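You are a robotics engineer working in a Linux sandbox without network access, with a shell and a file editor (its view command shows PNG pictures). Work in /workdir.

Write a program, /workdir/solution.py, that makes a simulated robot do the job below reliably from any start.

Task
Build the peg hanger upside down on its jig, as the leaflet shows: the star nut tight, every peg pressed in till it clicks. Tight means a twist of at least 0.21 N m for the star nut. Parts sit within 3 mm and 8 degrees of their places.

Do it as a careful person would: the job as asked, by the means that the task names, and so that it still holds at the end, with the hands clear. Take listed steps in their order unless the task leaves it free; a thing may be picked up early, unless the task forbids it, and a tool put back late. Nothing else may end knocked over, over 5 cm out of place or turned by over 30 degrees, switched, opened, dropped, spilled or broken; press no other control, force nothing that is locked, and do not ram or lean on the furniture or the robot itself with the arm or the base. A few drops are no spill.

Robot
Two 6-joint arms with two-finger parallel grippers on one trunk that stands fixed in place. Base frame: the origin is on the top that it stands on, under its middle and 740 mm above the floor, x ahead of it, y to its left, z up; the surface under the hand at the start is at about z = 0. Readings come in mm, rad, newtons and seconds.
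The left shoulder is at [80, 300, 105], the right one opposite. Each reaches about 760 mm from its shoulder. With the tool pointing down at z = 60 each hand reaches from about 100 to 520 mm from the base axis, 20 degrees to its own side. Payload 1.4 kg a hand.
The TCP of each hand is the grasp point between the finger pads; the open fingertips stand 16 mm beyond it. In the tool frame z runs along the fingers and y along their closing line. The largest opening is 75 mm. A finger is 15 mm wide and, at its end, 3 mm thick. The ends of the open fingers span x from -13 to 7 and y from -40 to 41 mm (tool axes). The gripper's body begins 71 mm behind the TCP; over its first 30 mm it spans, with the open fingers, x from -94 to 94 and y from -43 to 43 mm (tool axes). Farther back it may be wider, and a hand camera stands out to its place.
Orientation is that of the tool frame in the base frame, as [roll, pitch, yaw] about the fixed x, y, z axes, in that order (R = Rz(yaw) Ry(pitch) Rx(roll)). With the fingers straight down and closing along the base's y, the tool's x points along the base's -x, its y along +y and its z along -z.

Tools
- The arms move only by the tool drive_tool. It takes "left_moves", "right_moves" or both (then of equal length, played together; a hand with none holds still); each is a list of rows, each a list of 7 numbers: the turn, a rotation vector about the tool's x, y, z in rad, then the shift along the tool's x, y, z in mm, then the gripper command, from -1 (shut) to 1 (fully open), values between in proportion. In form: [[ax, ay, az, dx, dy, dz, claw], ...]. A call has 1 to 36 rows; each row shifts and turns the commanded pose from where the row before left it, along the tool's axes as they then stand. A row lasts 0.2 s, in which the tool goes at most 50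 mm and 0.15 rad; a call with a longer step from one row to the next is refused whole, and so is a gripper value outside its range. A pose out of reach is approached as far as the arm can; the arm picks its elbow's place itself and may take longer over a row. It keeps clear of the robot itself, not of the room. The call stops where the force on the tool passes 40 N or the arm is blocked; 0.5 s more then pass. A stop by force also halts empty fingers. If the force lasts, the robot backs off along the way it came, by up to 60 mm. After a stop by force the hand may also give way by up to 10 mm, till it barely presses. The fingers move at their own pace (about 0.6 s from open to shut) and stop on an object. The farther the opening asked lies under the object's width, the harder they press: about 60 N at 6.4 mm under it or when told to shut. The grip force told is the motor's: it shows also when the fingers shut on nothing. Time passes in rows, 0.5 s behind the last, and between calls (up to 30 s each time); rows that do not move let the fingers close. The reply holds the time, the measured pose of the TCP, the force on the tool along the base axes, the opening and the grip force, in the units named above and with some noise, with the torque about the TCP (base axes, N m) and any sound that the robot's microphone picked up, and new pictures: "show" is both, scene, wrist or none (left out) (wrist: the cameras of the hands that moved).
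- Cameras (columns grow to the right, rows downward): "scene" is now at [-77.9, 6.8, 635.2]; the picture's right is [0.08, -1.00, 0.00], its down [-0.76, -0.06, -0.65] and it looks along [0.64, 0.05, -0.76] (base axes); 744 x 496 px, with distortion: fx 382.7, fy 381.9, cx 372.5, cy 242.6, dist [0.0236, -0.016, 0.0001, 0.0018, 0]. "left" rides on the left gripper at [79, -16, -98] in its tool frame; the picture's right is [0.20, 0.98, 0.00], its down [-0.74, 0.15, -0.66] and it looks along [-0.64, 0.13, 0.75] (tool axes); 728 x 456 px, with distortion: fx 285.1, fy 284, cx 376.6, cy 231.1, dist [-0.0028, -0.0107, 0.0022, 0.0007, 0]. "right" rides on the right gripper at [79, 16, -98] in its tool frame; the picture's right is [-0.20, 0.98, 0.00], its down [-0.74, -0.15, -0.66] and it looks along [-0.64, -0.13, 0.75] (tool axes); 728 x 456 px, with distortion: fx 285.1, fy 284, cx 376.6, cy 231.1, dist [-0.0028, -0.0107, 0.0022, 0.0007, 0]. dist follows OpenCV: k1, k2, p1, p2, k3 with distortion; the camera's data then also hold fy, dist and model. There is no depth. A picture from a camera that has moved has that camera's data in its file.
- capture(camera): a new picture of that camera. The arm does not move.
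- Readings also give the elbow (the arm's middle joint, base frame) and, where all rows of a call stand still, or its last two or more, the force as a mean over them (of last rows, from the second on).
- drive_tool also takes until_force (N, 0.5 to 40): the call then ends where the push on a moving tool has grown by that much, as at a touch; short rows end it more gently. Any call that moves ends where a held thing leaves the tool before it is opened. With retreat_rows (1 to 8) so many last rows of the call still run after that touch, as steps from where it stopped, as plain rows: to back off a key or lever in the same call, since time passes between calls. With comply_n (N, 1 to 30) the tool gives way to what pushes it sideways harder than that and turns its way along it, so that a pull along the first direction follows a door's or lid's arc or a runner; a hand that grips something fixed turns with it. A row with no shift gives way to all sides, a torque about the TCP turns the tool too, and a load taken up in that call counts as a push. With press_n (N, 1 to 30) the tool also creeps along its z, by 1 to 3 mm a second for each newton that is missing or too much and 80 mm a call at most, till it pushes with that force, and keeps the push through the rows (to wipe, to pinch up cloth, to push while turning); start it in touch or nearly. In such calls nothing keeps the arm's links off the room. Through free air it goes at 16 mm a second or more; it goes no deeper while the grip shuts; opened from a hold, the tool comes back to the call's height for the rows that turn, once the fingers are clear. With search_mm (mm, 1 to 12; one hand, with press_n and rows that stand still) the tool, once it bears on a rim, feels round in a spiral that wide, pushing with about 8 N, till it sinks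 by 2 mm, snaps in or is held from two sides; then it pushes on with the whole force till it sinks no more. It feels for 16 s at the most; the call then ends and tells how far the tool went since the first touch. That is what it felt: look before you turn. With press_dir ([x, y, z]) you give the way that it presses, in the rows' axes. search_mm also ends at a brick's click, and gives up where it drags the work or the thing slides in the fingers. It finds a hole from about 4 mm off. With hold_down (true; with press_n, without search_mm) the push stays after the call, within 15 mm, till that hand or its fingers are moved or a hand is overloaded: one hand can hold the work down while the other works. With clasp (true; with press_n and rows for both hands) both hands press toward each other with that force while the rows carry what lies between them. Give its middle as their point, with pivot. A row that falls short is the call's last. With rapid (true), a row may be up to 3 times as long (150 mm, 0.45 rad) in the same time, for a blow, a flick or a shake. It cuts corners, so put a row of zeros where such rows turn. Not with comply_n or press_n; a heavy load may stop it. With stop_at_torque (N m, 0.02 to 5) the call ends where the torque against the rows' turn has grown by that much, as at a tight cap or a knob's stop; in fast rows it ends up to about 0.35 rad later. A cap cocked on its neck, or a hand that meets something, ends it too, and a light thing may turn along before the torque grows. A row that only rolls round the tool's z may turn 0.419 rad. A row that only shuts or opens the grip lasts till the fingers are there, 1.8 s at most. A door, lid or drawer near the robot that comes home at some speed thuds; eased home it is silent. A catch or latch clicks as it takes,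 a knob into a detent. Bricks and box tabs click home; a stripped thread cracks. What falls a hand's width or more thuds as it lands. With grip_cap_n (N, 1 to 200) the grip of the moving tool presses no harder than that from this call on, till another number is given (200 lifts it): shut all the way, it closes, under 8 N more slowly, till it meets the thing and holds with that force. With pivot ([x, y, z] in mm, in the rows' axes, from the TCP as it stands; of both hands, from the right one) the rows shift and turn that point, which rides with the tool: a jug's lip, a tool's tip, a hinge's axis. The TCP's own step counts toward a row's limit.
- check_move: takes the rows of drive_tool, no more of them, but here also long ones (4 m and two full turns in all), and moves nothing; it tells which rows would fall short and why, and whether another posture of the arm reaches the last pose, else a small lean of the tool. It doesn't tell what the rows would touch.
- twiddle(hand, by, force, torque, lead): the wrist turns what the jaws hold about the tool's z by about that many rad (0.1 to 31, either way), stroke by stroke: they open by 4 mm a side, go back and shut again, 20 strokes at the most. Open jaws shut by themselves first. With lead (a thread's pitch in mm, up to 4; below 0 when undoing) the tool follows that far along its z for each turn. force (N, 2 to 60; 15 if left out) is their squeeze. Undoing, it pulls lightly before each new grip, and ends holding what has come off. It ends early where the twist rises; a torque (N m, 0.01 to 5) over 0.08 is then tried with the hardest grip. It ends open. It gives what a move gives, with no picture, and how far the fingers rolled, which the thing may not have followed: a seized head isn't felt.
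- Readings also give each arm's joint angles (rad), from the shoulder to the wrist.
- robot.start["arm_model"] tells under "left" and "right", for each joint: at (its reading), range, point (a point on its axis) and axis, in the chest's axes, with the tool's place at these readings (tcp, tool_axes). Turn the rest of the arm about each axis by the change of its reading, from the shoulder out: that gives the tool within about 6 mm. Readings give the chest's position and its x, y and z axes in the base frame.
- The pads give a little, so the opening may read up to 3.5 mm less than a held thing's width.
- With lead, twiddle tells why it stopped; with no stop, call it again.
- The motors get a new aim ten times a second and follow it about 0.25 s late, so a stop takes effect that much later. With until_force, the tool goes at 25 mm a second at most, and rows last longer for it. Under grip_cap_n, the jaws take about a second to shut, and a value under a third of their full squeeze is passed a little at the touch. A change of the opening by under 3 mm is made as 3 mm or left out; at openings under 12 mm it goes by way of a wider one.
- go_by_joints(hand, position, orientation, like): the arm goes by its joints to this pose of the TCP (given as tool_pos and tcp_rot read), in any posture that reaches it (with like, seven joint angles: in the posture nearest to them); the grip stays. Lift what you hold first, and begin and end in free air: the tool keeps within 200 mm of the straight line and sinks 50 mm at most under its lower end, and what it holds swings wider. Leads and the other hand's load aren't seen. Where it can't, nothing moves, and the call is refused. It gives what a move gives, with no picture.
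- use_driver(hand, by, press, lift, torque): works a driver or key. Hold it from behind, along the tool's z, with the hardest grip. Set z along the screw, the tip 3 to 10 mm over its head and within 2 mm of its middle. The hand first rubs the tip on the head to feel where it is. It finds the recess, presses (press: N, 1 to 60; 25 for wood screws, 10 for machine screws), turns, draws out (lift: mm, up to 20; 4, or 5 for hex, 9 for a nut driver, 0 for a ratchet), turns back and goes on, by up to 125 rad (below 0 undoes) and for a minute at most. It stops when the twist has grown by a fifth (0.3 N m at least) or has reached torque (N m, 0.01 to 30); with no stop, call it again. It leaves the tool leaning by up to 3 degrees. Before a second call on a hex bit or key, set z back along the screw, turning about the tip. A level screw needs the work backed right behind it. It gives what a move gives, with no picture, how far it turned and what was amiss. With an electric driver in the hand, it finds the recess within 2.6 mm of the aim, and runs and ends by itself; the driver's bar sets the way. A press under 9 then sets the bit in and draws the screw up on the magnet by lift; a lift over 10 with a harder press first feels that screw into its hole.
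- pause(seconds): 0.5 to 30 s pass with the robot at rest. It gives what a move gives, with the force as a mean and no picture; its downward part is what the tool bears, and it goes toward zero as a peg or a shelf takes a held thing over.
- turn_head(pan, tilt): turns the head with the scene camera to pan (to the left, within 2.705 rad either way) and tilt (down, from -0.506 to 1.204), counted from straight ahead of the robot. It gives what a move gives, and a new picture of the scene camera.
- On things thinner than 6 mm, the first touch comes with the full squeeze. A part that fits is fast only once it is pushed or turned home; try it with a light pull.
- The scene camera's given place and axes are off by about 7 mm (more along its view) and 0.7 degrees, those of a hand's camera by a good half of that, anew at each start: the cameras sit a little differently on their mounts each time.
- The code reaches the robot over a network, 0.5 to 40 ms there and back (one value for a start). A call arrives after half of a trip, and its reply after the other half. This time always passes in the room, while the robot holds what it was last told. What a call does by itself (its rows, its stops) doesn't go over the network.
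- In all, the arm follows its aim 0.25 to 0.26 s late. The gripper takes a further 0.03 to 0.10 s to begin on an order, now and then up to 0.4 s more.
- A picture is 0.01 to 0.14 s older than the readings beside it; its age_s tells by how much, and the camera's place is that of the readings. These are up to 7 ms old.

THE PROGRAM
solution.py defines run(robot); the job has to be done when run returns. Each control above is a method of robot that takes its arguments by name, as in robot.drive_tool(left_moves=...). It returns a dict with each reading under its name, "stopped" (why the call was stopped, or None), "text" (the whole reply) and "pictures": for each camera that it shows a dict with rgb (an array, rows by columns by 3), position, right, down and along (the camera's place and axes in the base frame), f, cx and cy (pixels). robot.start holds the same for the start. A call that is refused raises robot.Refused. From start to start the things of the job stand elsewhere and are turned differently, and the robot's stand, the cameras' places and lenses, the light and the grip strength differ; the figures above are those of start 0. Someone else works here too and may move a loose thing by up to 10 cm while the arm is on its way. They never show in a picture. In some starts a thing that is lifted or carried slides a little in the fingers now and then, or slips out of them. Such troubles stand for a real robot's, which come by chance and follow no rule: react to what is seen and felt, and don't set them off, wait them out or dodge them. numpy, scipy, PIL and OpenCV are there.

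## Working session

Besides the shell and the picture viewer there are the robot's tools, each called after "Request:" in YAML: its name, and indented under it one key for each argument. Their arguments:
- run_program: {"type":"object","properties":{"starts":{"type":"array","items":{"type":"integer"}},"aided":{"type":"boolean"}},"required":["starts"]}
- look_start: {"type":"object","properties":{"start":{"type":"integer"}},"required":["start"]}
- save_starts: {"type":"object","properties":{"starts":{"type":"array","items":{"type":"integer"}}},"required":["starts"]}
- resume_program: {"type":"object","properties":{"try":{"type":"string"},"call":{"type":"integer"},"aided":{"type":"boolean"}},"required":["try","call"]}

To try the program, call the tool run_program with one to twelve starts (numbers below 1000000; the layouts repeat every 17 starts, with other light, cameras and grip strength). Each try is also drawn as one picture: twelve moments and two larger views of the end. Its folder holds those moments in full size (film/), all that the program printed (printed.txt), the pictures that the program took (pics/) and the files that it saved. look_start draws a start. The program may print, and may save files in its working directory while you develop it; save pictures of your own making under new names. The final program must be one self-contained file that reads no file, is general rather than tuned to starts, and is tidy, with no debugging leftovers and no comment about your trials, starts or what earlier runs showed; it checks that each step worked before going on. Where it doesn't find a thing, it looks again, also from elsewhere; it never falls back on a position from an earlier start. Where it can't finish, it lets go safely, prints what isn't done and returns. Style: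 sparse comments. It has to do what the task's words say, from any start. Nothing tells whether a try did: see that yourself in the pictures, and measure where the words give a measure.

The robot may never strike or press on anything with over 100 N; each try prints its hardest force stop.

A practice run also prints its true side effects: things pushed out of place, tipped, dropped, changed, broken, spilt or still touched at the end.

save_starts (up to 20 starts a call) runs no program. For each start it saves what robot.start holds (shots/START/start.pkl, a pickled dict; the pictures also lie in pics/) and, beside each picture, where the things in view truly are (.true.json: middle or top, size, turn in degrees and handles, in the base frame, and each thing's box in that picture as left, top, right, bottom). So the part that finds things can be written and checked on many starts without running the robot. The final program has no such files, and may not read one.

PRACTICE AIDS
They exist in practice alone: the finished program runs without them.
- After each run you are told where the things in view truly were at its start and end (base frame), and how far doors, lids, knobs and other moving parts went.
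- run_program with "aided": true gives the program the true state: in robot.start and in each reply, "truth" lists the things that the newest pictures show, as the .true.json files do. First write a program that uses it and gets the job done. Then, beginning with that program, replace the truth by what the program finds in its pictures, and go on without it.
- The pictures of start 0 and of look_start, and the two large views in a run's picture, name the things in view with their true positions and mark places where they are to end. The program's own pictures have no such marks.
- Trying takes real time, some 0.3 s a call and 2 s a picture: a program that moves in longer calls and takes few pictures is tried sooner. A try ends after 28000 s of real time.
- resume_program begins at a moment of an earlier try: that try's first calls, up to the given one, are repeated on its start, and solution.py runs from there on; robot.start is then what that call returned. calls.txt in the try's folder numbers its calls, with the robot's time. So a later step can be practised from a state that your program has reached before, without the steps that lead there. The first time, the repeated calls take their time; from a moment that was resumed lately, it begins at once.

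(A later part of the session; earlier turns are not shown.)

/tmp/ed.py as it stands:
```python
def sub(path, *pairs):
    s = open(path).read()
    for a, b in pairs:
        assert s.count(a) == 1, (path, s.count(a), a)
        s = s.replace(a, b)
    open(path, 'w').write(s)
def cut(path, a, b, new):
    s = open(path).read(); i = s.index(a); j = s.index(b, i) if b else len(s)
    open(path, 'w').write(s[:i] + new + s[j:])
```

View /tmp/s.png

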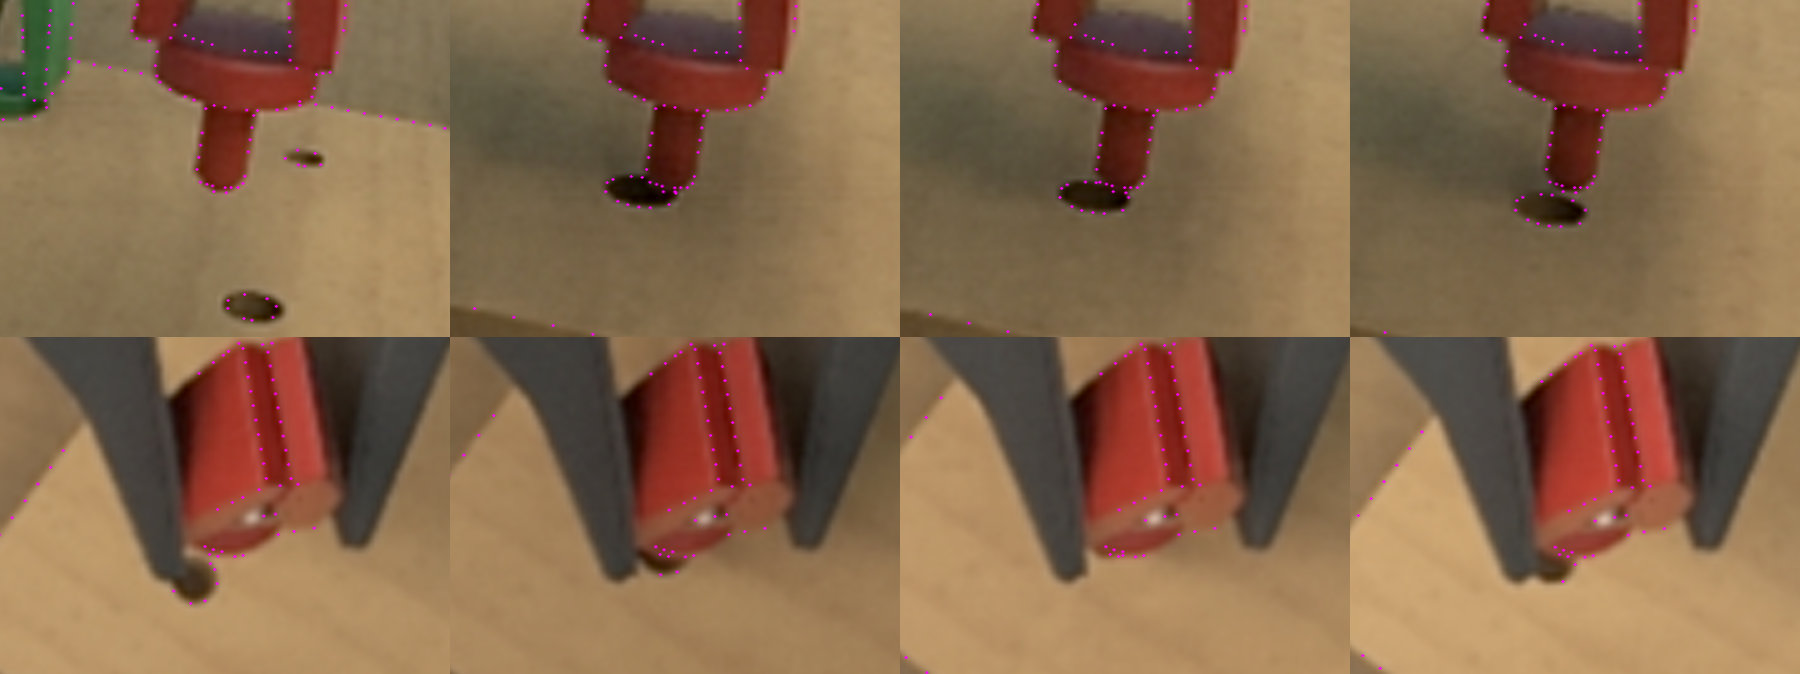

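```bash
cd /workdir && ls && wc -l src/*.py && cat build.sh && cat dev/mocks.sh && cat dev/ev.sh && ls /tmp/ed.py
```

```text
build.sh
dev
pics
runs
shots
solution.py
src
start0
   172 src/a_geom.py
   233 src/b_shapes.py
   323 src/c_vision.py
   319 src/d_arm.py
   235 src/e_plan.py
   379 src/f_eyes.py
   366 src/g_job.py
   424 src/h_main.py
  2451 total
#!/bin/bash
# build.sh [experiment.py]
cd /workdir
if [ -n "$1" ]; then cat src/*.py dev/trace.py "$1" > solution.py; else cat src/*.py > solution.py; fi
python -c "compile(open('/workdir/solution.py').read(),'s','exec')"
#!/bin/bash
# mocks.sh out n...
out=$1; shift; export OMP_NUM_THREADS=1 OPENBLAS_NUM_THREADS=1
printf '%s\n' "$@" | xargs -P 2 -n 1 python /workdir/dev/mock.py > $out 2>&1
#!/bin/bash
# ev.sh run [lines]
grep -E "survey|SEEK|seek|inspect|PICK|TROUBLE|MAKE|DRAG|drag|PUT|seated|feel_in|BUG" /workdir/runs/$1/trace.txt | sed 's/\(yellow\|red\|green\)\[[^]]*\][-0-9]* \(yellow\|red\|green\)\[[^]]*\][-0-9]* *//g' | cut -c1-240 | uniq | head -${2:-45}
/tmp/ed.py
```

```bash
cd /workdir && cat src/g_job.py
```

```text
# ---------------------------------------------------------------- handling parts

def name_of(kind):
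    return dict(bar='hanger arm', disc='lock disc', nut='star nut').get(kind, kind + ' peg')


def tip_of(arm):
    """The point of the held part that enters its seat, in the tool's axes."""
    return apply(arm.hold, UP * -STEM * (arm.held.kind in PEG_HEIGHT))


def held_key(arm):
    grasp = Grasp(np.zeros(3), 0, 0, arm.gap + 1.5, spare=14)
    grasp.T = inv(arm.hold)
    return arm, grasp


class Handler(Bench):
    """Finds parts, takes them up and sets them down."""

    def view_of(self, target, distance, swing=0.):
        """Brings the camera of the better placed hand over a point; returns that arm."""
        (_, q), arm = min([(viewpoint(arm, target, Obstacles(self.standing()), distance, swing), arm)
                           for arm in self.arms], key=lambda entry: entry[0][0])
        self.take_turn(arm)
        arm.open(Arm.WIDEST)
        self.go(arm, q)
        return arm

    def hand_search_view(self, arm):
        view, _ = self.look(arm)
        view.T = arm.T @ arm.mount
        view.hide_balls(self.other(arm).balls())
        return view

    def rests(self, part):
        if not part.fell:
            return [np.eye(4)]
        lying = [shifted(rest, UP * z) for rest in rests_of(part.kind) for z in (0, STAND_TOP, JIG_Z + 3)]
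        return lying + [pose(UP * STAND_TOP)] * (part.kind in PEG_HEIGHT)

    def views_of(self, targets, distance, swings=(0,)):
        """Brings a camera over each of the targets from each side, where that can be done; yields its arm."""
        for target, swing in itertools.product(targets, swings):
            try:
                arm = self.view_of(target, distance, swing)
            except Trouble:
                continue
            yield arm

    def doubled(self, part):
        """Whether a part has been mistaken for another of its kind."""
        return any(t.kind == part.kind and norm(t.middle - part.middle) < 12 for t in self.standing(part))

    def inspect(self, part):
        """Looks at a loose part from near by; tells whether it is there."""
        found = False
        for number, arm in enumerate(self.views_of([part.middle], 180, (0, .7, -.7))):
            if part.fell or number and not found:
                part.state = 'lost'
                for seen in self.spot(self.hand_search_view(arm), part.kind, 1, part.middle, 50, self.rests(part)):
                    part.T, part.checked = seen.T, part.kind == 'bar' and tilt_of(seen.T) > 1
                part.state = 'loose'
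            body = self.look(arm)[1].get(part)
            found = body is not None and body.found(25)
            if part.checked:
                break
        found = found and not self.doubled(part)
        part.checked, part.state = found, 'loose' if found else 'lost'
        level = STAND_TOP * (part.kind in PEG_HEIGHT)
        if found and tilt_of(part.T) < .1 and abs(part.T[2, 3] - level) < 3:
            part.fell, part.level = False, level
        return found

    def search_views(self, part):
        """Views that may show a lost part: from over its last place, the jig's foot on that side and its fellows,
        from the head, then from all round."""
        last, fellows = part.middle, [t.middle for t in self.all(part.kind, 'loose')]
        foot = self.hub[:3, 3] + 210 * unit(np.mean([last] + fellows, 0) - self.hub[:3, 3])
        for near in [last] + [X for X in [foot] + fellows if norm(X - last) > 100][:3]:
            for arm in self.views_of([near * [1, 1, 0] + UP * 40], 260):
                yield self.hand_search_view(arm), near, 350
        for view in self.overviews([25]):
            yield view, self.hub[:3, 3], 600
        around = [X for X in at_level(np.vstack([ring(230, 8), ring(400, 12)]) + self.hub[:2, 3], 0) if self.on_table(X, 100)]
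        for arm in self.views_of(sorted(around, key=lambda X: norm(X - last)), 280):
            yield self.hand_search_view(arm), arm.T[:3, 3], 400

    def seek(self, part):
        """Finds a part that is not where it was thought to be."""
        last = part.T
        for view, near, within in self.search_views(part):
            if part.in_stand:
                if not self.follow_stand(view):
                    continue
                if self.inspect(part):
                    return
                part.fell = True
            for found in self.spot(view, part.kind, 3, near, within, self.rests(part)):
                if sum(norm(found.middle - place) < 25 for place in part.sought) < 2:
                    part.T, part.level, part.state, part.checked = found.T, found.level, 'loose', False
                    if self.inspect(part):
                        return
                    part.sought.append(found.middle)
                    break
        part.T, part.fell = last, True
        raise Trouble(f'the {name_of(part.kind)} is not to be found')

    def see_again(self, arm, part):
        """Makes sure that a loose part has not been moved; a hidden peg is judged by those beside it."""
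        shown = {thing: body for thing, body in self.look(arm)[1].items() if body.seen >= 25}
        signs = [shown[part]] if part in shown else [body for thing, body in shown.items() if thing.in_stand and part.in_stand]
        if part.state == 'loose' and signs and not any(body.found() for body in signs):
            part.state = 'lost'
            raise Trouble(f'the {name_of(part.kind)} is not where it was')

    def reach_round(self, arm, part, grasp, place=None):
        """Brings the open fingers round a part, or round the place (a function) where it ought to be."""
        def goal(height=0.):
            return shifted((place() if place else part.T) @ grasp.T, UP * height)

        def over(height):
            return arm.lifted(inverse(arm.hand, goal()), goal(height)[2, 3])
        part.tries.append((arm.hand, grasp.T[:3, :3]))
        self.take_turn(arm)
        arm.open(grasp.opening)
        clear = clear_above(part.kind)
        if part.state == 'loose':
            self.go(arm, over(85))
            self.see_again(arm, part)
            arm.follow([over(85), over(clear)], 20)
        else:
            self.go(arm, over(clear))
        self.see_again(arm, part)
        self.busy = arm
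        arm.follow([over(clear), over((clear + 13) / 2), over(13)], 10)
        for height in (8, 4, 0):
            arm.track(goal(height))
        arm.settle(goal(), .9)

    def withdraw(self, arm, rise):
        self.busy = None
        arm.follow([arm.lifted(arm.q, arm.T[2, 3] + z) for z in (10, 25, rise + 15)], 10)

    def pick(self, arm, part, grasp):
        self.reach_round(arm, part, grasp)
        start, hold = arm.T, inv(arm.T) @ part.T
        arm.shut()
        if abs(arm.gap - grasp.width + 1.5) > 4:
            part.checked = False
            raise Trouble(f'missed the {name_of(part.kind)}')
        arm.held, part.state = part, 'held'
        arm.holds_at(hold)
        if part.kind in PEG_HEIGHT and tilt_of(part.T) < .2:
            arm.slide(shifted(start, UP * (STEM + 4)), 5)
        arm.follow([arm.lifted(arm.q, start[2, 3] + 45)], 15)
        self.busy = None
        self.draw_clear(arm)
        self.see_hold(arm, [1.5, 1.5, 1.5, .03, .05, .03])

    def draw_clear(self, arm):
        """Draws a part that has just been lifted out from under the jig's rim."""
        def gap(T):
            q = inverse(arm.hand, T)
            return min(obstacles.gaps(arm_balls(arm.hand, q, arm.on_tool())).min(), 12) if arm.room(q) > .04 else -HOPELESS
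        obstacles = Obstacles(self.standing())
        if Obstacles(self.all('jig')).gaps(moved_balls(arm.T @ arm.hold, arm.held.shape.balls))[0] < 8:
            shifts = at_level(np.vstack([(0, 0)] + [ring(r, 16) for r in (15, 30, 45, 60)]), 0)
            arm.slide(max([shifted(arm.T, d) for d in shifts], key=gap))

    def see_hold(self, arm, slack=None):
        """Looks with a hand that holds a part, and looks harder if the part has slid in the fingers."""
        view, bodies = self.look(arm, slack)
        support, is_bar = bodies[arm.held].support, arm.held.kind == 'bar'
        if support > (.84 if is_bar else .62):
            return
        trials, holds = [], [arm.hold]
        if is_bar and support < .62:
            holds.append(arm.hold @ pose(arm.held.shape.middle * [2, 2, 0], rz(np.pi)))
        slips = [pose((x, 0, z), ry(turn)) for x, z, turn in itertools.product((0, -5, 5), (0, -5, 5), (0, -.15, .15, -.35, .35))]
        for hold, slip, reaches in itertools.product(holds, slips, [(10, 5, 3)] + [(24, 12, 6, 3)] * is_bar):
            trials.append(self.held_body(arm, slip @ hold, [4, .7, 4, .03, .15, .03]))
            fit(view, trials[-1:], reaches, steady=True)
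        best = max(trials, key=lambda body: body.support * body.seen ** .3)
        if best.found() and best.support > support + (.02 if is_bar else .05):
            arm.holds_at(arm.mount @ best.T)
        elif support < .35:
            raise Trouble(f'cannot make out the {name_of(arm.held.kind)} in the hand')

    def tool_for(self, arm, T, height=0.):
        return shifted(T, UP * height) @ inv(arm.hold)

    def height(self, arm, T):
        return (arm.T @ arm.hold - T)[2, 3]

    def bring_over(self, arm, place, entry):
        """Brings the held part just over the pose that the function place tells, from entry mm above it."""
        near = inverse(arm.hand, self.tool_for(arm, place(), entry + 9))
        self.go(arm, arm.lifted(near, forward(arm.hand, near)[2, 3] + 25))
        self.see_hold(arm)
        self.busy = arm
        arm.slide(self.tool_for(arm, place(), entry + 12), 8)
        for height in (9, 6.5, 4):
            arm.track(self.tool_for(arm, place(), entry + height))
        self.see_hold(arm)

    def hover(self, arm, T, tolerance=.6):
        """Holds the part just over the mouth of its seat."""
        goal = self.tool_for(arm, T, ENTRY[arm.held.kind] + 2.5)
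        if self.height(arm, T) < ENTRY[arm.held.kind] + 1:
            arm.track(shifted(arm.T, UP * (goal - arm.T)[2, 3]), 0)
        arm.track(goal)
        arm.settle(goal, tolerance, tip_of(arm), 4)

    def dab(self, arm, T):
        """Sets the part lightly on the mouth of its seat; returns the seat as the part then tells it."""
        for depth, gain in ((.5, .5), (3, .2), (5.5, 0)):
            arm.track(self.tool_for(arm, T, ENTRY[arm.held.kind] - depth), gain, upward=0)
        return shifted(T, (arm.T @ arm.hold - T)[:3, 3] * [.6, .6, 0])

    def touch_beside(self, arm, place, aside):
        """Sets a peg's stem down beside its hole, which tells how far from the camera the peg is."""
        for _ in range(3):
            sight = (place() - arm.T @ arm.mount)[:3, 3]
            beside = shifted(place(), unit(np.cross(sight, UP)) * (STEM_RADIUS[arm.held.kind] + aside))
            self.hover(arm, beside, 1.2)
            self.dab(arm, beside)
            self.look(arm)
            tip = apply(arm.T, tip_of(arm))
            sight = unit(tip - (arm.T @ arm.mount)[:3, 3])
            farther = (place()[2, 3] - tip[2]) / sight[2]
            arm.hold = inv(arm.T) @ shifted(arm.T @ arm.hold, sight * np.clip(farther, -5, 5))
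            if abs(farther) < 4:
                break

    def lower(self, arm, T):
        """Lowers the part till it rests on something; returns the height left."""
        for height in [*np.arange(ENTRY[arm.held.kind] - 8, 0, -5), -1.5, -3]:
            if height < self.height(arm, T):
                arm.track(self.tool_for(arm, T, height), .2, upward=0)
            if self.height(arm, T) > max(height, 0) + 6:
                break
        return self.height(arm, T)

    def work_down(self, arm, T):
        """Lifts a part that has caught on its way down, and lowers it again a little to each side."""
        for step in at_level(np.vstack([(0, 0), ring(.6, 4), (0, 0), ring(1.2, 6)]), 0):
            free = self.tool_for(arm, shifted(T, step), self.height(arm, T) + 2)
            arm.track(free, .6, upward=0)
            arm.settle(free, .45, tip_of(arm), 2)
            if self.lower(arm, shifted(T, step)) < 3:
                break

    def feel_in(self, arm, T):
        """Dabs the held part on its seat and around it till it sinks in, then lowers it; returns the height left.
        The nut stops on its thread."""
        for step in at_level(np.vstack([(0, 0), ring(1.3, 6), ring(2.5, 10)]), 0):
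            self.hover(arm, shifted(T, step))
            found = self.dab(arm, shifted(T, step))
            if self.height(arm, T) < ENTRY[arm.held.kind] - 2.8:
                if self.lower(arm, found) > 3 and arm.held.kind != 'nut':
                    self.work_down(arm, T)
                break
        return self.height(arm, T)

    def let_go(self, arm, state):
        part, arm.held = arm.held, None
        part.T, part.state, part.fell, part.level = arm.T @ arm.hold, state, False, None
        arm.open(arm.gap + 14)
        if part.kind == 'bar' and tilt_of(part.T) > .3:
            arm.slide(arm.T @ pose(-20 * UP), 6)  # one finger lies under it
        self.withdraw(arm, clear_above(part.kind))

    def resting_places(self, part, rests):
        """Free poses in which a part could be set down: in holes of the stand, and on the table."""
        stand, obstacles = self.all('stand')[0].resting, Obstacles(self.standing(part))
        holes = [stand @ pose(hole) for radius, hole in self.holes if radius >= STEM_RADIUS.get(part.kind, np.inf)]
        holes = [T for T in holes if all(norm((t.T - T)[:3, 3]) > 12 for t in self.standing(part) if t.kind in PEG_HEIGHT)]
        spots = [BASE[hand] + rz(SIDE[hand] * angle * DEG) @ (r, 0, 0)
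                 for hand in HANDS for angle in range(-75, 46, 20) for r in (200, 280, 360)]
        spots = [spot for spot in spots if self.on_table(spot) and obstacles.gaps(np.r_[spot + UP * 60, 0][None]).min() > 59]
        spots = sorted(spots, key=lambda spot: norm(spot - part.middle))[:8]
        yaws, middle = np.arange(8) * np.pi / 4, part.shape.middle
        lying = [upright(*spot, yaw) @ shifted(rest, apply(rest, middle) * [-1, -1, 0])
                 for spot in spots for yaw in yaws for rest in rests]
        return ([T @ upright(0, 0, 0, yaw) for T in holes for yaw in yaws]
                + [T for T in lying if obstacles.gaps(moved_balls(T, part.shape.balls))[:-1].min() > 12])

    def put_down(self, arm, T):
        part = arm.held
        standing = part.kind in PEG_HEIGHT and tilt_of(T) < .2
        ground = self.all('stand' if standing else 'jig')[0]
        within = inv(ground.resting) @ T

        def place():
            return ground.resting @ within
        self.bring_over(arm, place, STEM * standing)
        if not standing:
            for height in (1.5, -1.5):
                arm.track(self.tool_for(arm, place(), height - apply(T, part.shape.corners)[:, 2].min()), .3, upward=0)
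        else:
            self.touch_beside(arm, place, 7)
            if self.feel_in(arm, place()) > 4:
                self.holes = [(radius, hole) for radius, hole in self.holes if norm(hole - within[:3, 3]) > 12]
                raise Trouble(f'the {name_of(part.kind)} does not go into the stand')
        self.let_go(arm, 'loose')
        part.T, part.level, part.fell, part.checked = place(), T[2, 3], tilt_of(T) > .2, False

    def ways(self, keys, part, T):
        ways = Options(keys, part.kind, [[T]], pick_rise(part.kind), self.standing(part)).costs()
        return {key: (cost + part.dislike(*key), T) for key, (cost, T) in ways.items()}

    def best_rest(self, part, keys, onward, rests=None):
        """Where to set a part down by one of the keys (a dict of ways), so that one of the onward ones can take it."""
        best = HOPELESS, None, None
        for T in self.resting_places(part, rests or rests_of(part.kind)):
            cost, key, _ = cheapest({key: (way[0] + keys[key][0], T) for key, way in self.ways(keys, part, T).items()})
            if cost < best[0]:
                otherwise = 100 + 100 * tilt_of(T) + 200 * (tilt_of(T) > tilt_of(part.T) - .5)
                best = min(best, (cost + min(cheapest(self.ways(onward, part, T))[0], otherwise), key, T), key=lambda way: way[0])
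        return best

    def all_keys(self, part):
        return list(itertools.product(self.arms, GRASPS[part.kind] + odd_grasps_of(part.kind)))

    def make_way(self, part, onward):
        """Moves a part to where one of the onward (arm, grasp) pairs can take it. A bar that lies on a wrong face
        is set on an edge, from which it tips onto the next face."""
        rests = rests_of(part.kind)
        if part.kind == 'bar' and tilt_of(part.T) > 1:
            rests = [shifted(resting_on_table('bar', rx(roll * DEG)), UP * 7) for roll in (32, -32, 40, -40, 118, -118)]
        cost, key, T = self.best_rest(part, self.ways(self.all_keys(part), part, part.T), onward, rests)
        if cost > 100 and tilt_of(part.T) < .2 and self.drag(part, onward):
            return
        if key is None:
            part.failures += 1
            raise Trouble(f'no hand can get at the {name_of(part.kind)}')
        self.pick(key[0], part, key[1])
        self.put_down(key[0], T)

    def drag(self, part, onward):
        """Draws a part over the table with the tips of the shut fingers, if that is of use; a bar only lengthwise."""
        def merit(T):
            return min(cheapest(self.ways(onward, part, T))[0], 20 + cheapest(self.ways(self.all_keys(part), part, T))[0])
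        obstacles, balls = Obstacles(self.standing(part)), moved_balls(part.T, part.shape.balls)
        gaps = np.minimum(obstacles.gaps(balls), 10) - 1
        shifts = at_level(np.vstack([ring(r, 2 if part.kind == 'bar' else 12) for r in (45, 80, 120)]), 0) @ rz(yaw_of(part.T)).T
        shifts = [d for d in shifts if self.on_table(part.middle + d)
                  and all(np.all(obstacles.gaps(balls + np.r_[k * d, 0]) > gaps) for k in (.2, .4, .6, .8, 1))]
        costs = [merit(shifted(part.T, d)) + norm(d) / 40 for d in shifts]
        touches = self.ways(list(itertools.product(self.arms, touches_of(part.kind))), part, part.T)
        for cost, d in sorted(zip(costs, shifts), key=lambda entry: entry[0]):
            there = self.ways(touches, part, shifted(part.T, d))
            _, key, _ = cheapest({key: (way[0] + touches[key][0], None) for key, way in there.items()})
            if key and cost < HOPELESS:
                arm, touch = key
                self.reach_round(arm, part, touch)
                path = [inverse(arm.hand, shifted(part.T @ touch.T, d * k - 2 * UP)) for k in np.r_[0, 0, 0, np.linspace(0, 1, 8)]]
                arm.follow([q + 6 * press_lead(arm.hand, q) for q in path], 6)
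                part.T, part.checked = shifted(part.T, d), False
                arm.follow(path[-1:], 8)
                self.withdraw(arm, 30)
                return True
        return False
```

```bash
cd /workdir && cat src/h_main.py
```

```text
# ---------------------------------------------------------------- the nut

class Spanner:
    """A hand that turns the nut, stroke by stroke."""
    TIGHT = .6

    def __init__(self, job):
        self.job, self.nut = job, job.all('nut')[0]
        obstacles, ways = Obstacles(job.standing(self.nut)), []
        for self.arm, self.lean in itertools.product(job.arms, np.arange(10, 41, 5) * DEG):
            radial = np.arctan2(*(job.hub[:3, 3] - BASE[self.arm.hand])[1::-1])
            headings = radial + np.arange(-120, 121, 10) * DEG
            costs = np.array([self.cost(heading, obstacles) for heading in headings])
            for span in (6, 12, 18):
                for k in range(span + 1, len(costs) - 1):
                    cost = costs[k - span - 1:k + 2].max() + 60 / span + 8 * self.lean
                    ways.append((cost, self.arm, self.lean, headings[k], headings[k - span]))
        cost, self.arm, self.lean, self.first, self.last = min(ways, key=lambda way: way[0])
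        if cost > HOPELESS:
            raise Trouble('no hand can turn the star nut')
        self.heading = self.start()

    @property
    def height(self):
        return self.nut.T[2, 3] - NUT_SEAT

    def grasp(self, heading):
        return Grasp((0, 0, 12), heading, self.lean, 33)

    def place(self):
        return pose(self.job.hub[:3, 3] * [1, 1, 0] + UP * self.nut.T[2, 3])

    def tool(self, heading, rise=0.):
        return shifted(self.place() @ self.grasp(heading).T, UP * rise)

    def cost(self, heading, obstacles):
        way = approach(self.arm, self.tool(heading), self.grasp(heading), 'nut', 6, obstacles)
        return way[0] + crowding(way[1].min()) if way else HOPELESS

    def start(self):
        """The heading at which the pads lie flat on two of the nut's lobes each."""
        return self.first + 10 * DEG - (self.first - yaw_of(self.nut.T) - 20 * DEG) % (60 * DEG)

    def get_on(self):
        self.heading = self.start()
        self.job.reach_round(self.arm, self.nut, self.grasp(self.heading), self.place)

    def get_off(self):
        self.job.withdraw(self.arm, clear_above('nut'))
        self.job.look(self.arm)

    def swing(self, heading, rise=0.):
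        count = int(abs(heading - self.heading) / .124) + 1
        between = np.linspace(self.heading, heading, count + 1)[1:]
        self.heading = heading
        return self.arm.follow([inverse(self.arm.hand, self.tool(h, rise)) for h in between], 16)

    def twist(self, reply):
        return reply[self.arm.hand + '_moment'][2]

    def stroke(self, push):
        """One stroke, cut short where the twist shows that the nut is tight; tells whether it is."""
        near = self.height < 2
        self.swing(self.start())
        self.arm.settle(self.tool(self.heading), .8 if near else 1.6)
        self.arm.shut()
        if not 27 < self.arm.gap < 38:
            raise Trouble('missed the star nut')
        twist = 0.
        while self.heading > self.last + 1e-3:
            turn = -min((60 if not near else 20 if twist < .25 else 6) * DEG, self.heading - self.last)
            self.nut.T = self.nut.T @ upright(0, 0, PITCH * turn / (2 * np.pi), turn)
            twist = self.twist(self.swing(self.heading + turn, -push))
            if twist > self.TIGHT and np.mean([self.twist(self.job.link.call('pause', seconds=.5)) for _ in range(2)]) > self.TIGHT - .05:
                return True
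        return False

    def ease(self):
        """Takes the twist off the wrist."""
        self.arm.play([self.arm.aim + (self.arm.reading - self.arm.aim) * k for k in (.5, 1)])
        self.heading += apart(self.tool(self.heading), self.arm.T)[5]

    def screw(self, height):
        """Screws the nut down to a height, or till it is tight: then it stays gripped."""
        push = .8
        for number in range(45):
            if self.height < height:
                return False
            before = self.height
            if self.stroke(push):
                self.ease()
                return True
            if self.height < 2:
                self.ease()
            self.arm.open(50)
            if number % 4 == 0 or self.height < 2.5:
                self.job.look(self.arm)
                push = 3. if self.height > max(before + .5, 5) else .8
        raise Trouble('the star nut does not get tight')


# ---------------------------------------------------------------- the job

class Job(Handler):
    def __init__(self, robot):
        super().__init__(robot)
        self.calibrated, self.tight, self.squared, self.seat, self.tries = [], False, False, None, 0

    def seats(self, kind):
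        """The free seats for a kind of part, each as the list of poses in which the part may sit there."""
        if kind == 'bar':
            seats = [[self.hub @ T @ upright(PIN_AT, 0, BAR_SEAT)] for T in QUARTERS]
        elif kind in SOCKET_AT:
            seats = [[bar.T @ upright(SOCKET_AT[kind], 0, SOCKET_TOP, yaw) for yaw in (0, np.pi)] for bar in self.all('bar')]
        elif kind == 'green':
            seats = [[pose(apply(self.all('nut')[0].T, UP * NUT_TOP), self.hub[:3, :3]) @ T for T in QUARTERS]]
        else:
            z = NUT_SEAT if kind == 'nut' else DISC_SEAT
            seats = [[self.hub @ upright(0, 0, z, yaw * DEG) for yaw in range(0, 360, 20)]]
        return [seat for seat in seats if all(norm((t.T - seat[0])[:2, 3]) > 12 for t in self.all(kind, 'placed'))]

    def seat_near(self, kind, T):
        """The seat's pose that is most like T."""
        return min(itertools.chain(*self.seats(kind)), key=lambda S: norm(offset(S, T) * [1, 1, 1, 20, 20, 20]))

    def seat_ways(self, keys, part):
        seats = self.seats(part.kind)
        options = Options(keys, part.kind, seats, ENTRY[part.kind] + 9, self.standing(part))
        return [options.costs(j) for j in range(len(seats))]

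    def onward_keys(self, part):
        return list(dict.fromkeys(itertools.chain(*self.seat_ways(list(itertools.product(self.arms, GRASPS[part.kind])), part))))

    def fetch(self, kind):
        """Takes up the next part of a kind, or does what has to come before that."""
        for part in self.all(kind, 'loose'):
            if (not part.checked or self.doubled(part)) and not self.inspect(part) and part.in_stand:
                break
        for part in self.all(kind, 'lost'):
            return self.seek(part)
        parts, seats = self.all(kind, 'loose'), self.seats(kind)
        _, (part, j, arm, grasp) = plan_step(self.arms, parts, seats, self.standing(*parts))
        self.seat, self.tries = seats[j][0][:3, 3], 0
        if arm:
            return self.pick(arm, part, grasp)
        near = [t for t in self.things if t.kind in COUNT and t.state == 'loose' and norm(t.middle - part.middle) < 130]
        to_move = min(near, key=lambda t: (t.failures, norm(t.middle - part.middle)))
        to_move.failures += 2 * (to_move is not part)
        if to_move.checked or self.inspect(to_move):
            self.make_way(to_move, self.onward_keys(to_move))

    def set_aside(self, arm, anyhow=False):
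        """Puts the held part down where it can be taken afresh; if need be, in a posture in which it will not stay."""
        part = arm.held
        rests = [resting_on_table(part.kind, turn(a * DEG)) for turn in (rx, ry) for a in (-50, -20, 20, 50)] if anyhow else None
        _, _, T = self.best_rest(part, {held_key(arm): (0, None)}, self.onward_keys(part), rests)
        if T is None and not anyhow:
            return self.set_aside(arm, True)
        if T is None:
            raise Trouble(f'no place to put the {name_of(part.kind)} down')
        self.put_down(arm, T)

    def mount(self, arm):
        """Puts the held part in its seat."""
        part, self.tries = arm.held, self.tries + 1
        ways = [cheapest(ways) for ways in self.seat_ways([held_key(arm)], part) if ways]
        if not ways or self.tries > 3:
            return self.set_aside(arm)
        chosen = min(ways, key=lambda way: norm(way[2][:3, 3] - self.seat))[2]

        def place():
            return self.seat_near(part.kind, chosen)
        self.bring_over(arm, place, ENTRY[part.kind])
        if part.kind in PEG_HEIGHT:
            self.press_in(arm, self.find_mouth(arm, place))
        else:
            self.slip_on(arm, place)
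        seat = place()
        self.let_go(arm, 'placed')
        if part.kind in PEG_HEIGHT:
            base = min(self.all('nut' if part.kind == 'green' else 'bar'), key=lambda t: norm(t.middle - part.middle))
            part.T = pose(seat[:3, 3], part.T[:3, :3])
            part.base = base, inv(base.T) @ part.T
        else:
            self.confirm(arm, part, seat)
            part.level = None if part.kind == 'nut' else seat[2, 3]

    def slip_on(self, arm, place):
        """Lowers the held part over its pin or the stud. A bar may tip in the fingers instead of going down."""
        kind, left = arm.held.kind, self.feel_in(arm, place())
        if kind == 'bar':
            self.see_hold(arm)
            left = max(left, self.height(arm, place()) - 2)
        if left > (ENTRY['nut'] - 3.5 if kind == 'nut' else 3):
            raise Trouble(f'the {name_of(kind)} does not go down on its seat')

    def confirm(self, arm, part, seat):
        """Sees that a part that has been let go is in its seat."""
        for swing in (0, .6, -.6):
            if swing:
                arm = self.view_of(part.middle, 170, swing)
            body = self.look(arm)[1].get(part)
            if body and body.found(25) and norm((part.T - seat)[:2, 3]) < 6 and tilt_of(part.T) < 7 * DEG:
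                return
        part.state, part.fell = 'lost', True
        raise Trouble(f'the {name_of(part.kind)} did not stay in its seat')

    # -------- the pegs

    def find_mouth(self, arm, place):
        """Dabs the peg on its socket and around it till the stem lies lower than on the rim.
        On the rim it skids away from the wrist, so the nearer side comes first."""
        self.touch_beside(arm, place, 2)
        touches, nearer = [arm.reading], rz(np.arctan2(*-arm.T[1::-1, 2]))
        for step in at_level(np.vstack([(0, 0), (1, 0), (0, 0), ring(1.2, 5)[1:], (2.4, 0)]), 0) @ nearer.T:
            self.hover(arm, shifted(place(), step), 1.5)
            self.look(arm, [.03] * 3 + [.001] * 3)
            arm.settle(self.tool_for(arm, shifted(place(), step), STEM + 2.5), .45, tip_of(arm), 4)
            found = self.dab(arm, shifted(place(), step))
            rim = np.mean(sorted(apply(arm.pose_at(reading), tip_of(arm))[2] for reading in touches)[-2:])
            if apply(arm.T, tip_of(arm))[2] < rim - .7:
                return found
            touches.append(arm.reading)
        raise Trouble(f'the {name_of(arm.held.kind)} does not find its socket')

    def press(self, arm, T, most):
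        """Presses the held peg straight down, ever harder, till it clicks; tells whether it did."""
        def resting():
            return arm.as_read(inverse(arm.hand, self.tool_for(arm, T, max(self.height(arm, T), 0))))

        def push(force):
            return arm.play(arm.rows_to([resting() + force * press_lead(arm.hand, arm.q)], 20))
        clicked = False
        for force in range(5, most + 1, 3):
            reply = push(force)
            clicked = bool(re.search('heard:.*(snap|click)', reply['text']))
            if clicked:
                push(force + 2)
            if clicked or fell_short(reply):
                break
        for _ in range(2):
            arm.play(arm.rows_to([resting()], 8))
        return clicked

    def press_in(self, arm, T):
        for most in (29, 38, 44):
            if self.press(arm, T, most):
                return
            if self.height(arm, T) > STEM - 3.5:
                break
        if self.height(arm, T) > 1.5:
            raise Trouble(f'the {name_of(arm.held.kind)} does not click in')

    # -------- the nut and the bars under it

    def turn_hanger(self, angle):
        turn = self.hub @ upright(0, 0, 0, angle) @ inv(self.hub)
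        for thing in self.things:
            if thing.state == 'placed':
                thing.T = turn @ thing.T

    def crooked(self, bar):
        """How far a bar is turned from where it should lie before tightening, which drags it a little."""
        return wrap(yaw_of(bar.T) - yaw_of(self.hub), np.pi / 2) - .4 * DEG

    def askew(self, along=120.):
        """How far the points at some length along the bars are turned from the jig's rails, taken together."""
        return np.mean([wrap(np.arctan2(*apply(inv(self.jig) @ bar.T, (along, 0, 0))[1::-1]), np.pi / 2) for bar in self.all('bar')])

    def square(self, arm):
        """Turns the whole hanger, by whatever of it the hand grips, till it lies square on the jig."""
        pads = np.outer((-.5, .5), (0, arm.gap, 0))
        for _ in range(4):
            self.look(arm)
            off, before = self.askew(), arm.T
            if abs(off) < .4 * DEG:
                break
            for _ in range(2):
                arm.track(self.hub @ upright(0, 0, 0, -off) @ inv(self.hub) @ before, .5)
            a, b = (apply(inv(self.hub) @ T, pads) for T in (before, arm.T))
            self.turn_hanger(np.cross(a, b)[:, 2].sum() / np.sum(a[:, :2] ** 2))

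    def look_over(self):
        """Looks at the finished hanger, and turns it back by an outer peg if the pressing has left it askew."""
        for tries_left in (3, 2, 1, 0):
            for arm in itertools.islice(self.views_of([apply(self.hub, UP * PLATE_Z)], 240, (0, .6, -.6)), 1):
                self.look(arm)
                self.look(arm)
            keys = list(itertools.product(self.arms, GRASPS['red']))
            _, key, peg = min([(*cheapest(self.ways(keys, peg, peg.T))[:2], peg) for peg in self.all('red')], key=lambda way: way[0])
            if abs(self.askew()) < .6 * DEG or key is None or not tries_left:
                break
            arm, grasp = key
            self.reach_round(arm, peg, grasp)
            arm.shut(15)
            self.square(arm)
            arm.open(grasp.opening)
            self.withdraw(arm, clear_above('red'))
        self.squared = True

    def straighten(self, bar):
        """Lines a bar up with the hub, between fingers that are closed to its width."""
        def place():
            return bar.T @ upright(0, 0, 0, -self.crooked(bar))
        grasps = [Grasp((x, 0, lowest_grip(lean) + 1), heading, lean, 23, abs(lean - .1) * 3)
                  for x in (85, 100) for heading in (0, np.pi) for lean in np.arange(-20, 51, 10) * DEG]
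        _, key, _ = cheapest(self.ways(list(itertools.product(self.arms, grasps)), bar, place()))
        if key is None:
            return
        arm, grasp = key
        self.reach_round(arm, bar, grasp, place)
        arm.open(16)
        arm.play([arm.aim])
        for _ in range(4):
            bar.T = place()
            self.look(arm)
            if abs(self.crooked(bar)) < .45 * DEG:
                break
            goal = place() @ inv(bar.T) @ arm.T
            arm.track(goal, 0)
            arm.settle(goal, .35, tries=2)
        arm.open(grasp.opening)
        self.withdraw(arm, clear_above('bar'))

    def tighten(self):
        spanner, hub = Spanner(self), self.all('hub')[0]
        spanner.get_on()
        tight = spanner.screw(1.2)
        if not tight:
            spanner.get_off()
            # The disc hides the hub, but the bars' holes sit on its pins.
            hub.T, hub.state = upright(*hub.T[:2, 3], 0, yaw_of(self.jig) + .8 * self.askew(0)), 'fixed'
            try:
                for bar in self.all('bar'):
                    if abs(self.crooked(bar)) > .7 * DEG:
                        self.straighten(bar)
            finally:
                hub.state = 'placed'
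            spanner.get_on()
            tight = spanner.screw(-3)
        if tight:
            self.square(spanner.arm)
            spanner.ease()
        spanner.arm.open(50)
        spanner.get_off()
        self.tight = tight and spanner.height < 2.5
        if not self.tight:
            raise Trouble('the star nut is not tight down on the disc')
        spanner.nut.level = NUT_SEAT + .3

    # -------- the whole

    def get_ready(self):
        if not self.things:
            self.find_jig()
        if not self.ground:
            self.survey()
        for arm in self.arms[::-1]:
            if arm not in self.calibrated:
                self.calibrate(arm)
                self.calibrated.append(arm)
        self.all('hub')[0].state = 'placed'

    def left_to_do(self):
        steps = []
        for kind, count in COUNT.items():
            steps += [kind] * (count - len(self.all(kind, 'placed'))) + ['tighten'] * (kind == 'nut' and not self.tight)
        return steps + ['square'] * (not self.squared)

    def advance(self):
        step, holder = self.left_to_do()[0], next((arm for arm in self.arms if arm.held), None)
        if len(self.calibrated) < len(self.arms):
            self.get_ready()
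        elif holder:
            self.mount(holder)
        elif step == 'tighten':
            self.tighten()
        elif step == 'square':
            self.look_over()
        else:
            self.fetch(step)

    def back_off(self):
        """Takes a hand that is among things up into free air."""
        arm = self.busy
        if arm:
            if not arm.held:
                arm.open(min(arm.gap + 14, 50) if arm.claw < -.5 else arm.gap)
            self.withdraw(arm, 45)

    def build(self):
        left, patience = None, 0
        while self.left_to_do():
            patience = patience - 1 if self.left_to_do() == left else 30
            left = self.left_to_do()
            if patience < 0:
                break
            try:
                self.back_off()
                self.advance()
            except Exception as trouble:
                print('Trying again:', trouble)
                patience -= 2

    def finish(self):
        for arm in self.arms * 3:
            try:
                self.back_off()
                if arm.held:
                    self.set_aside(arm)
                self.park(arm)
            except Exception as trouble:
                print('While clearing up:', trouble)
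        words = dict(tighten='tightening the star nut', square='setting the hanger square on its jig')
        left = [words.get(step) or name_of(step) for step in self.left_to_do()]
        print('Not done: ' + ', '.join(left) if left else 'The peg hanger is built.')


def run(robot):
    job = Job(robot)
    job.build()
    job.finish()
```

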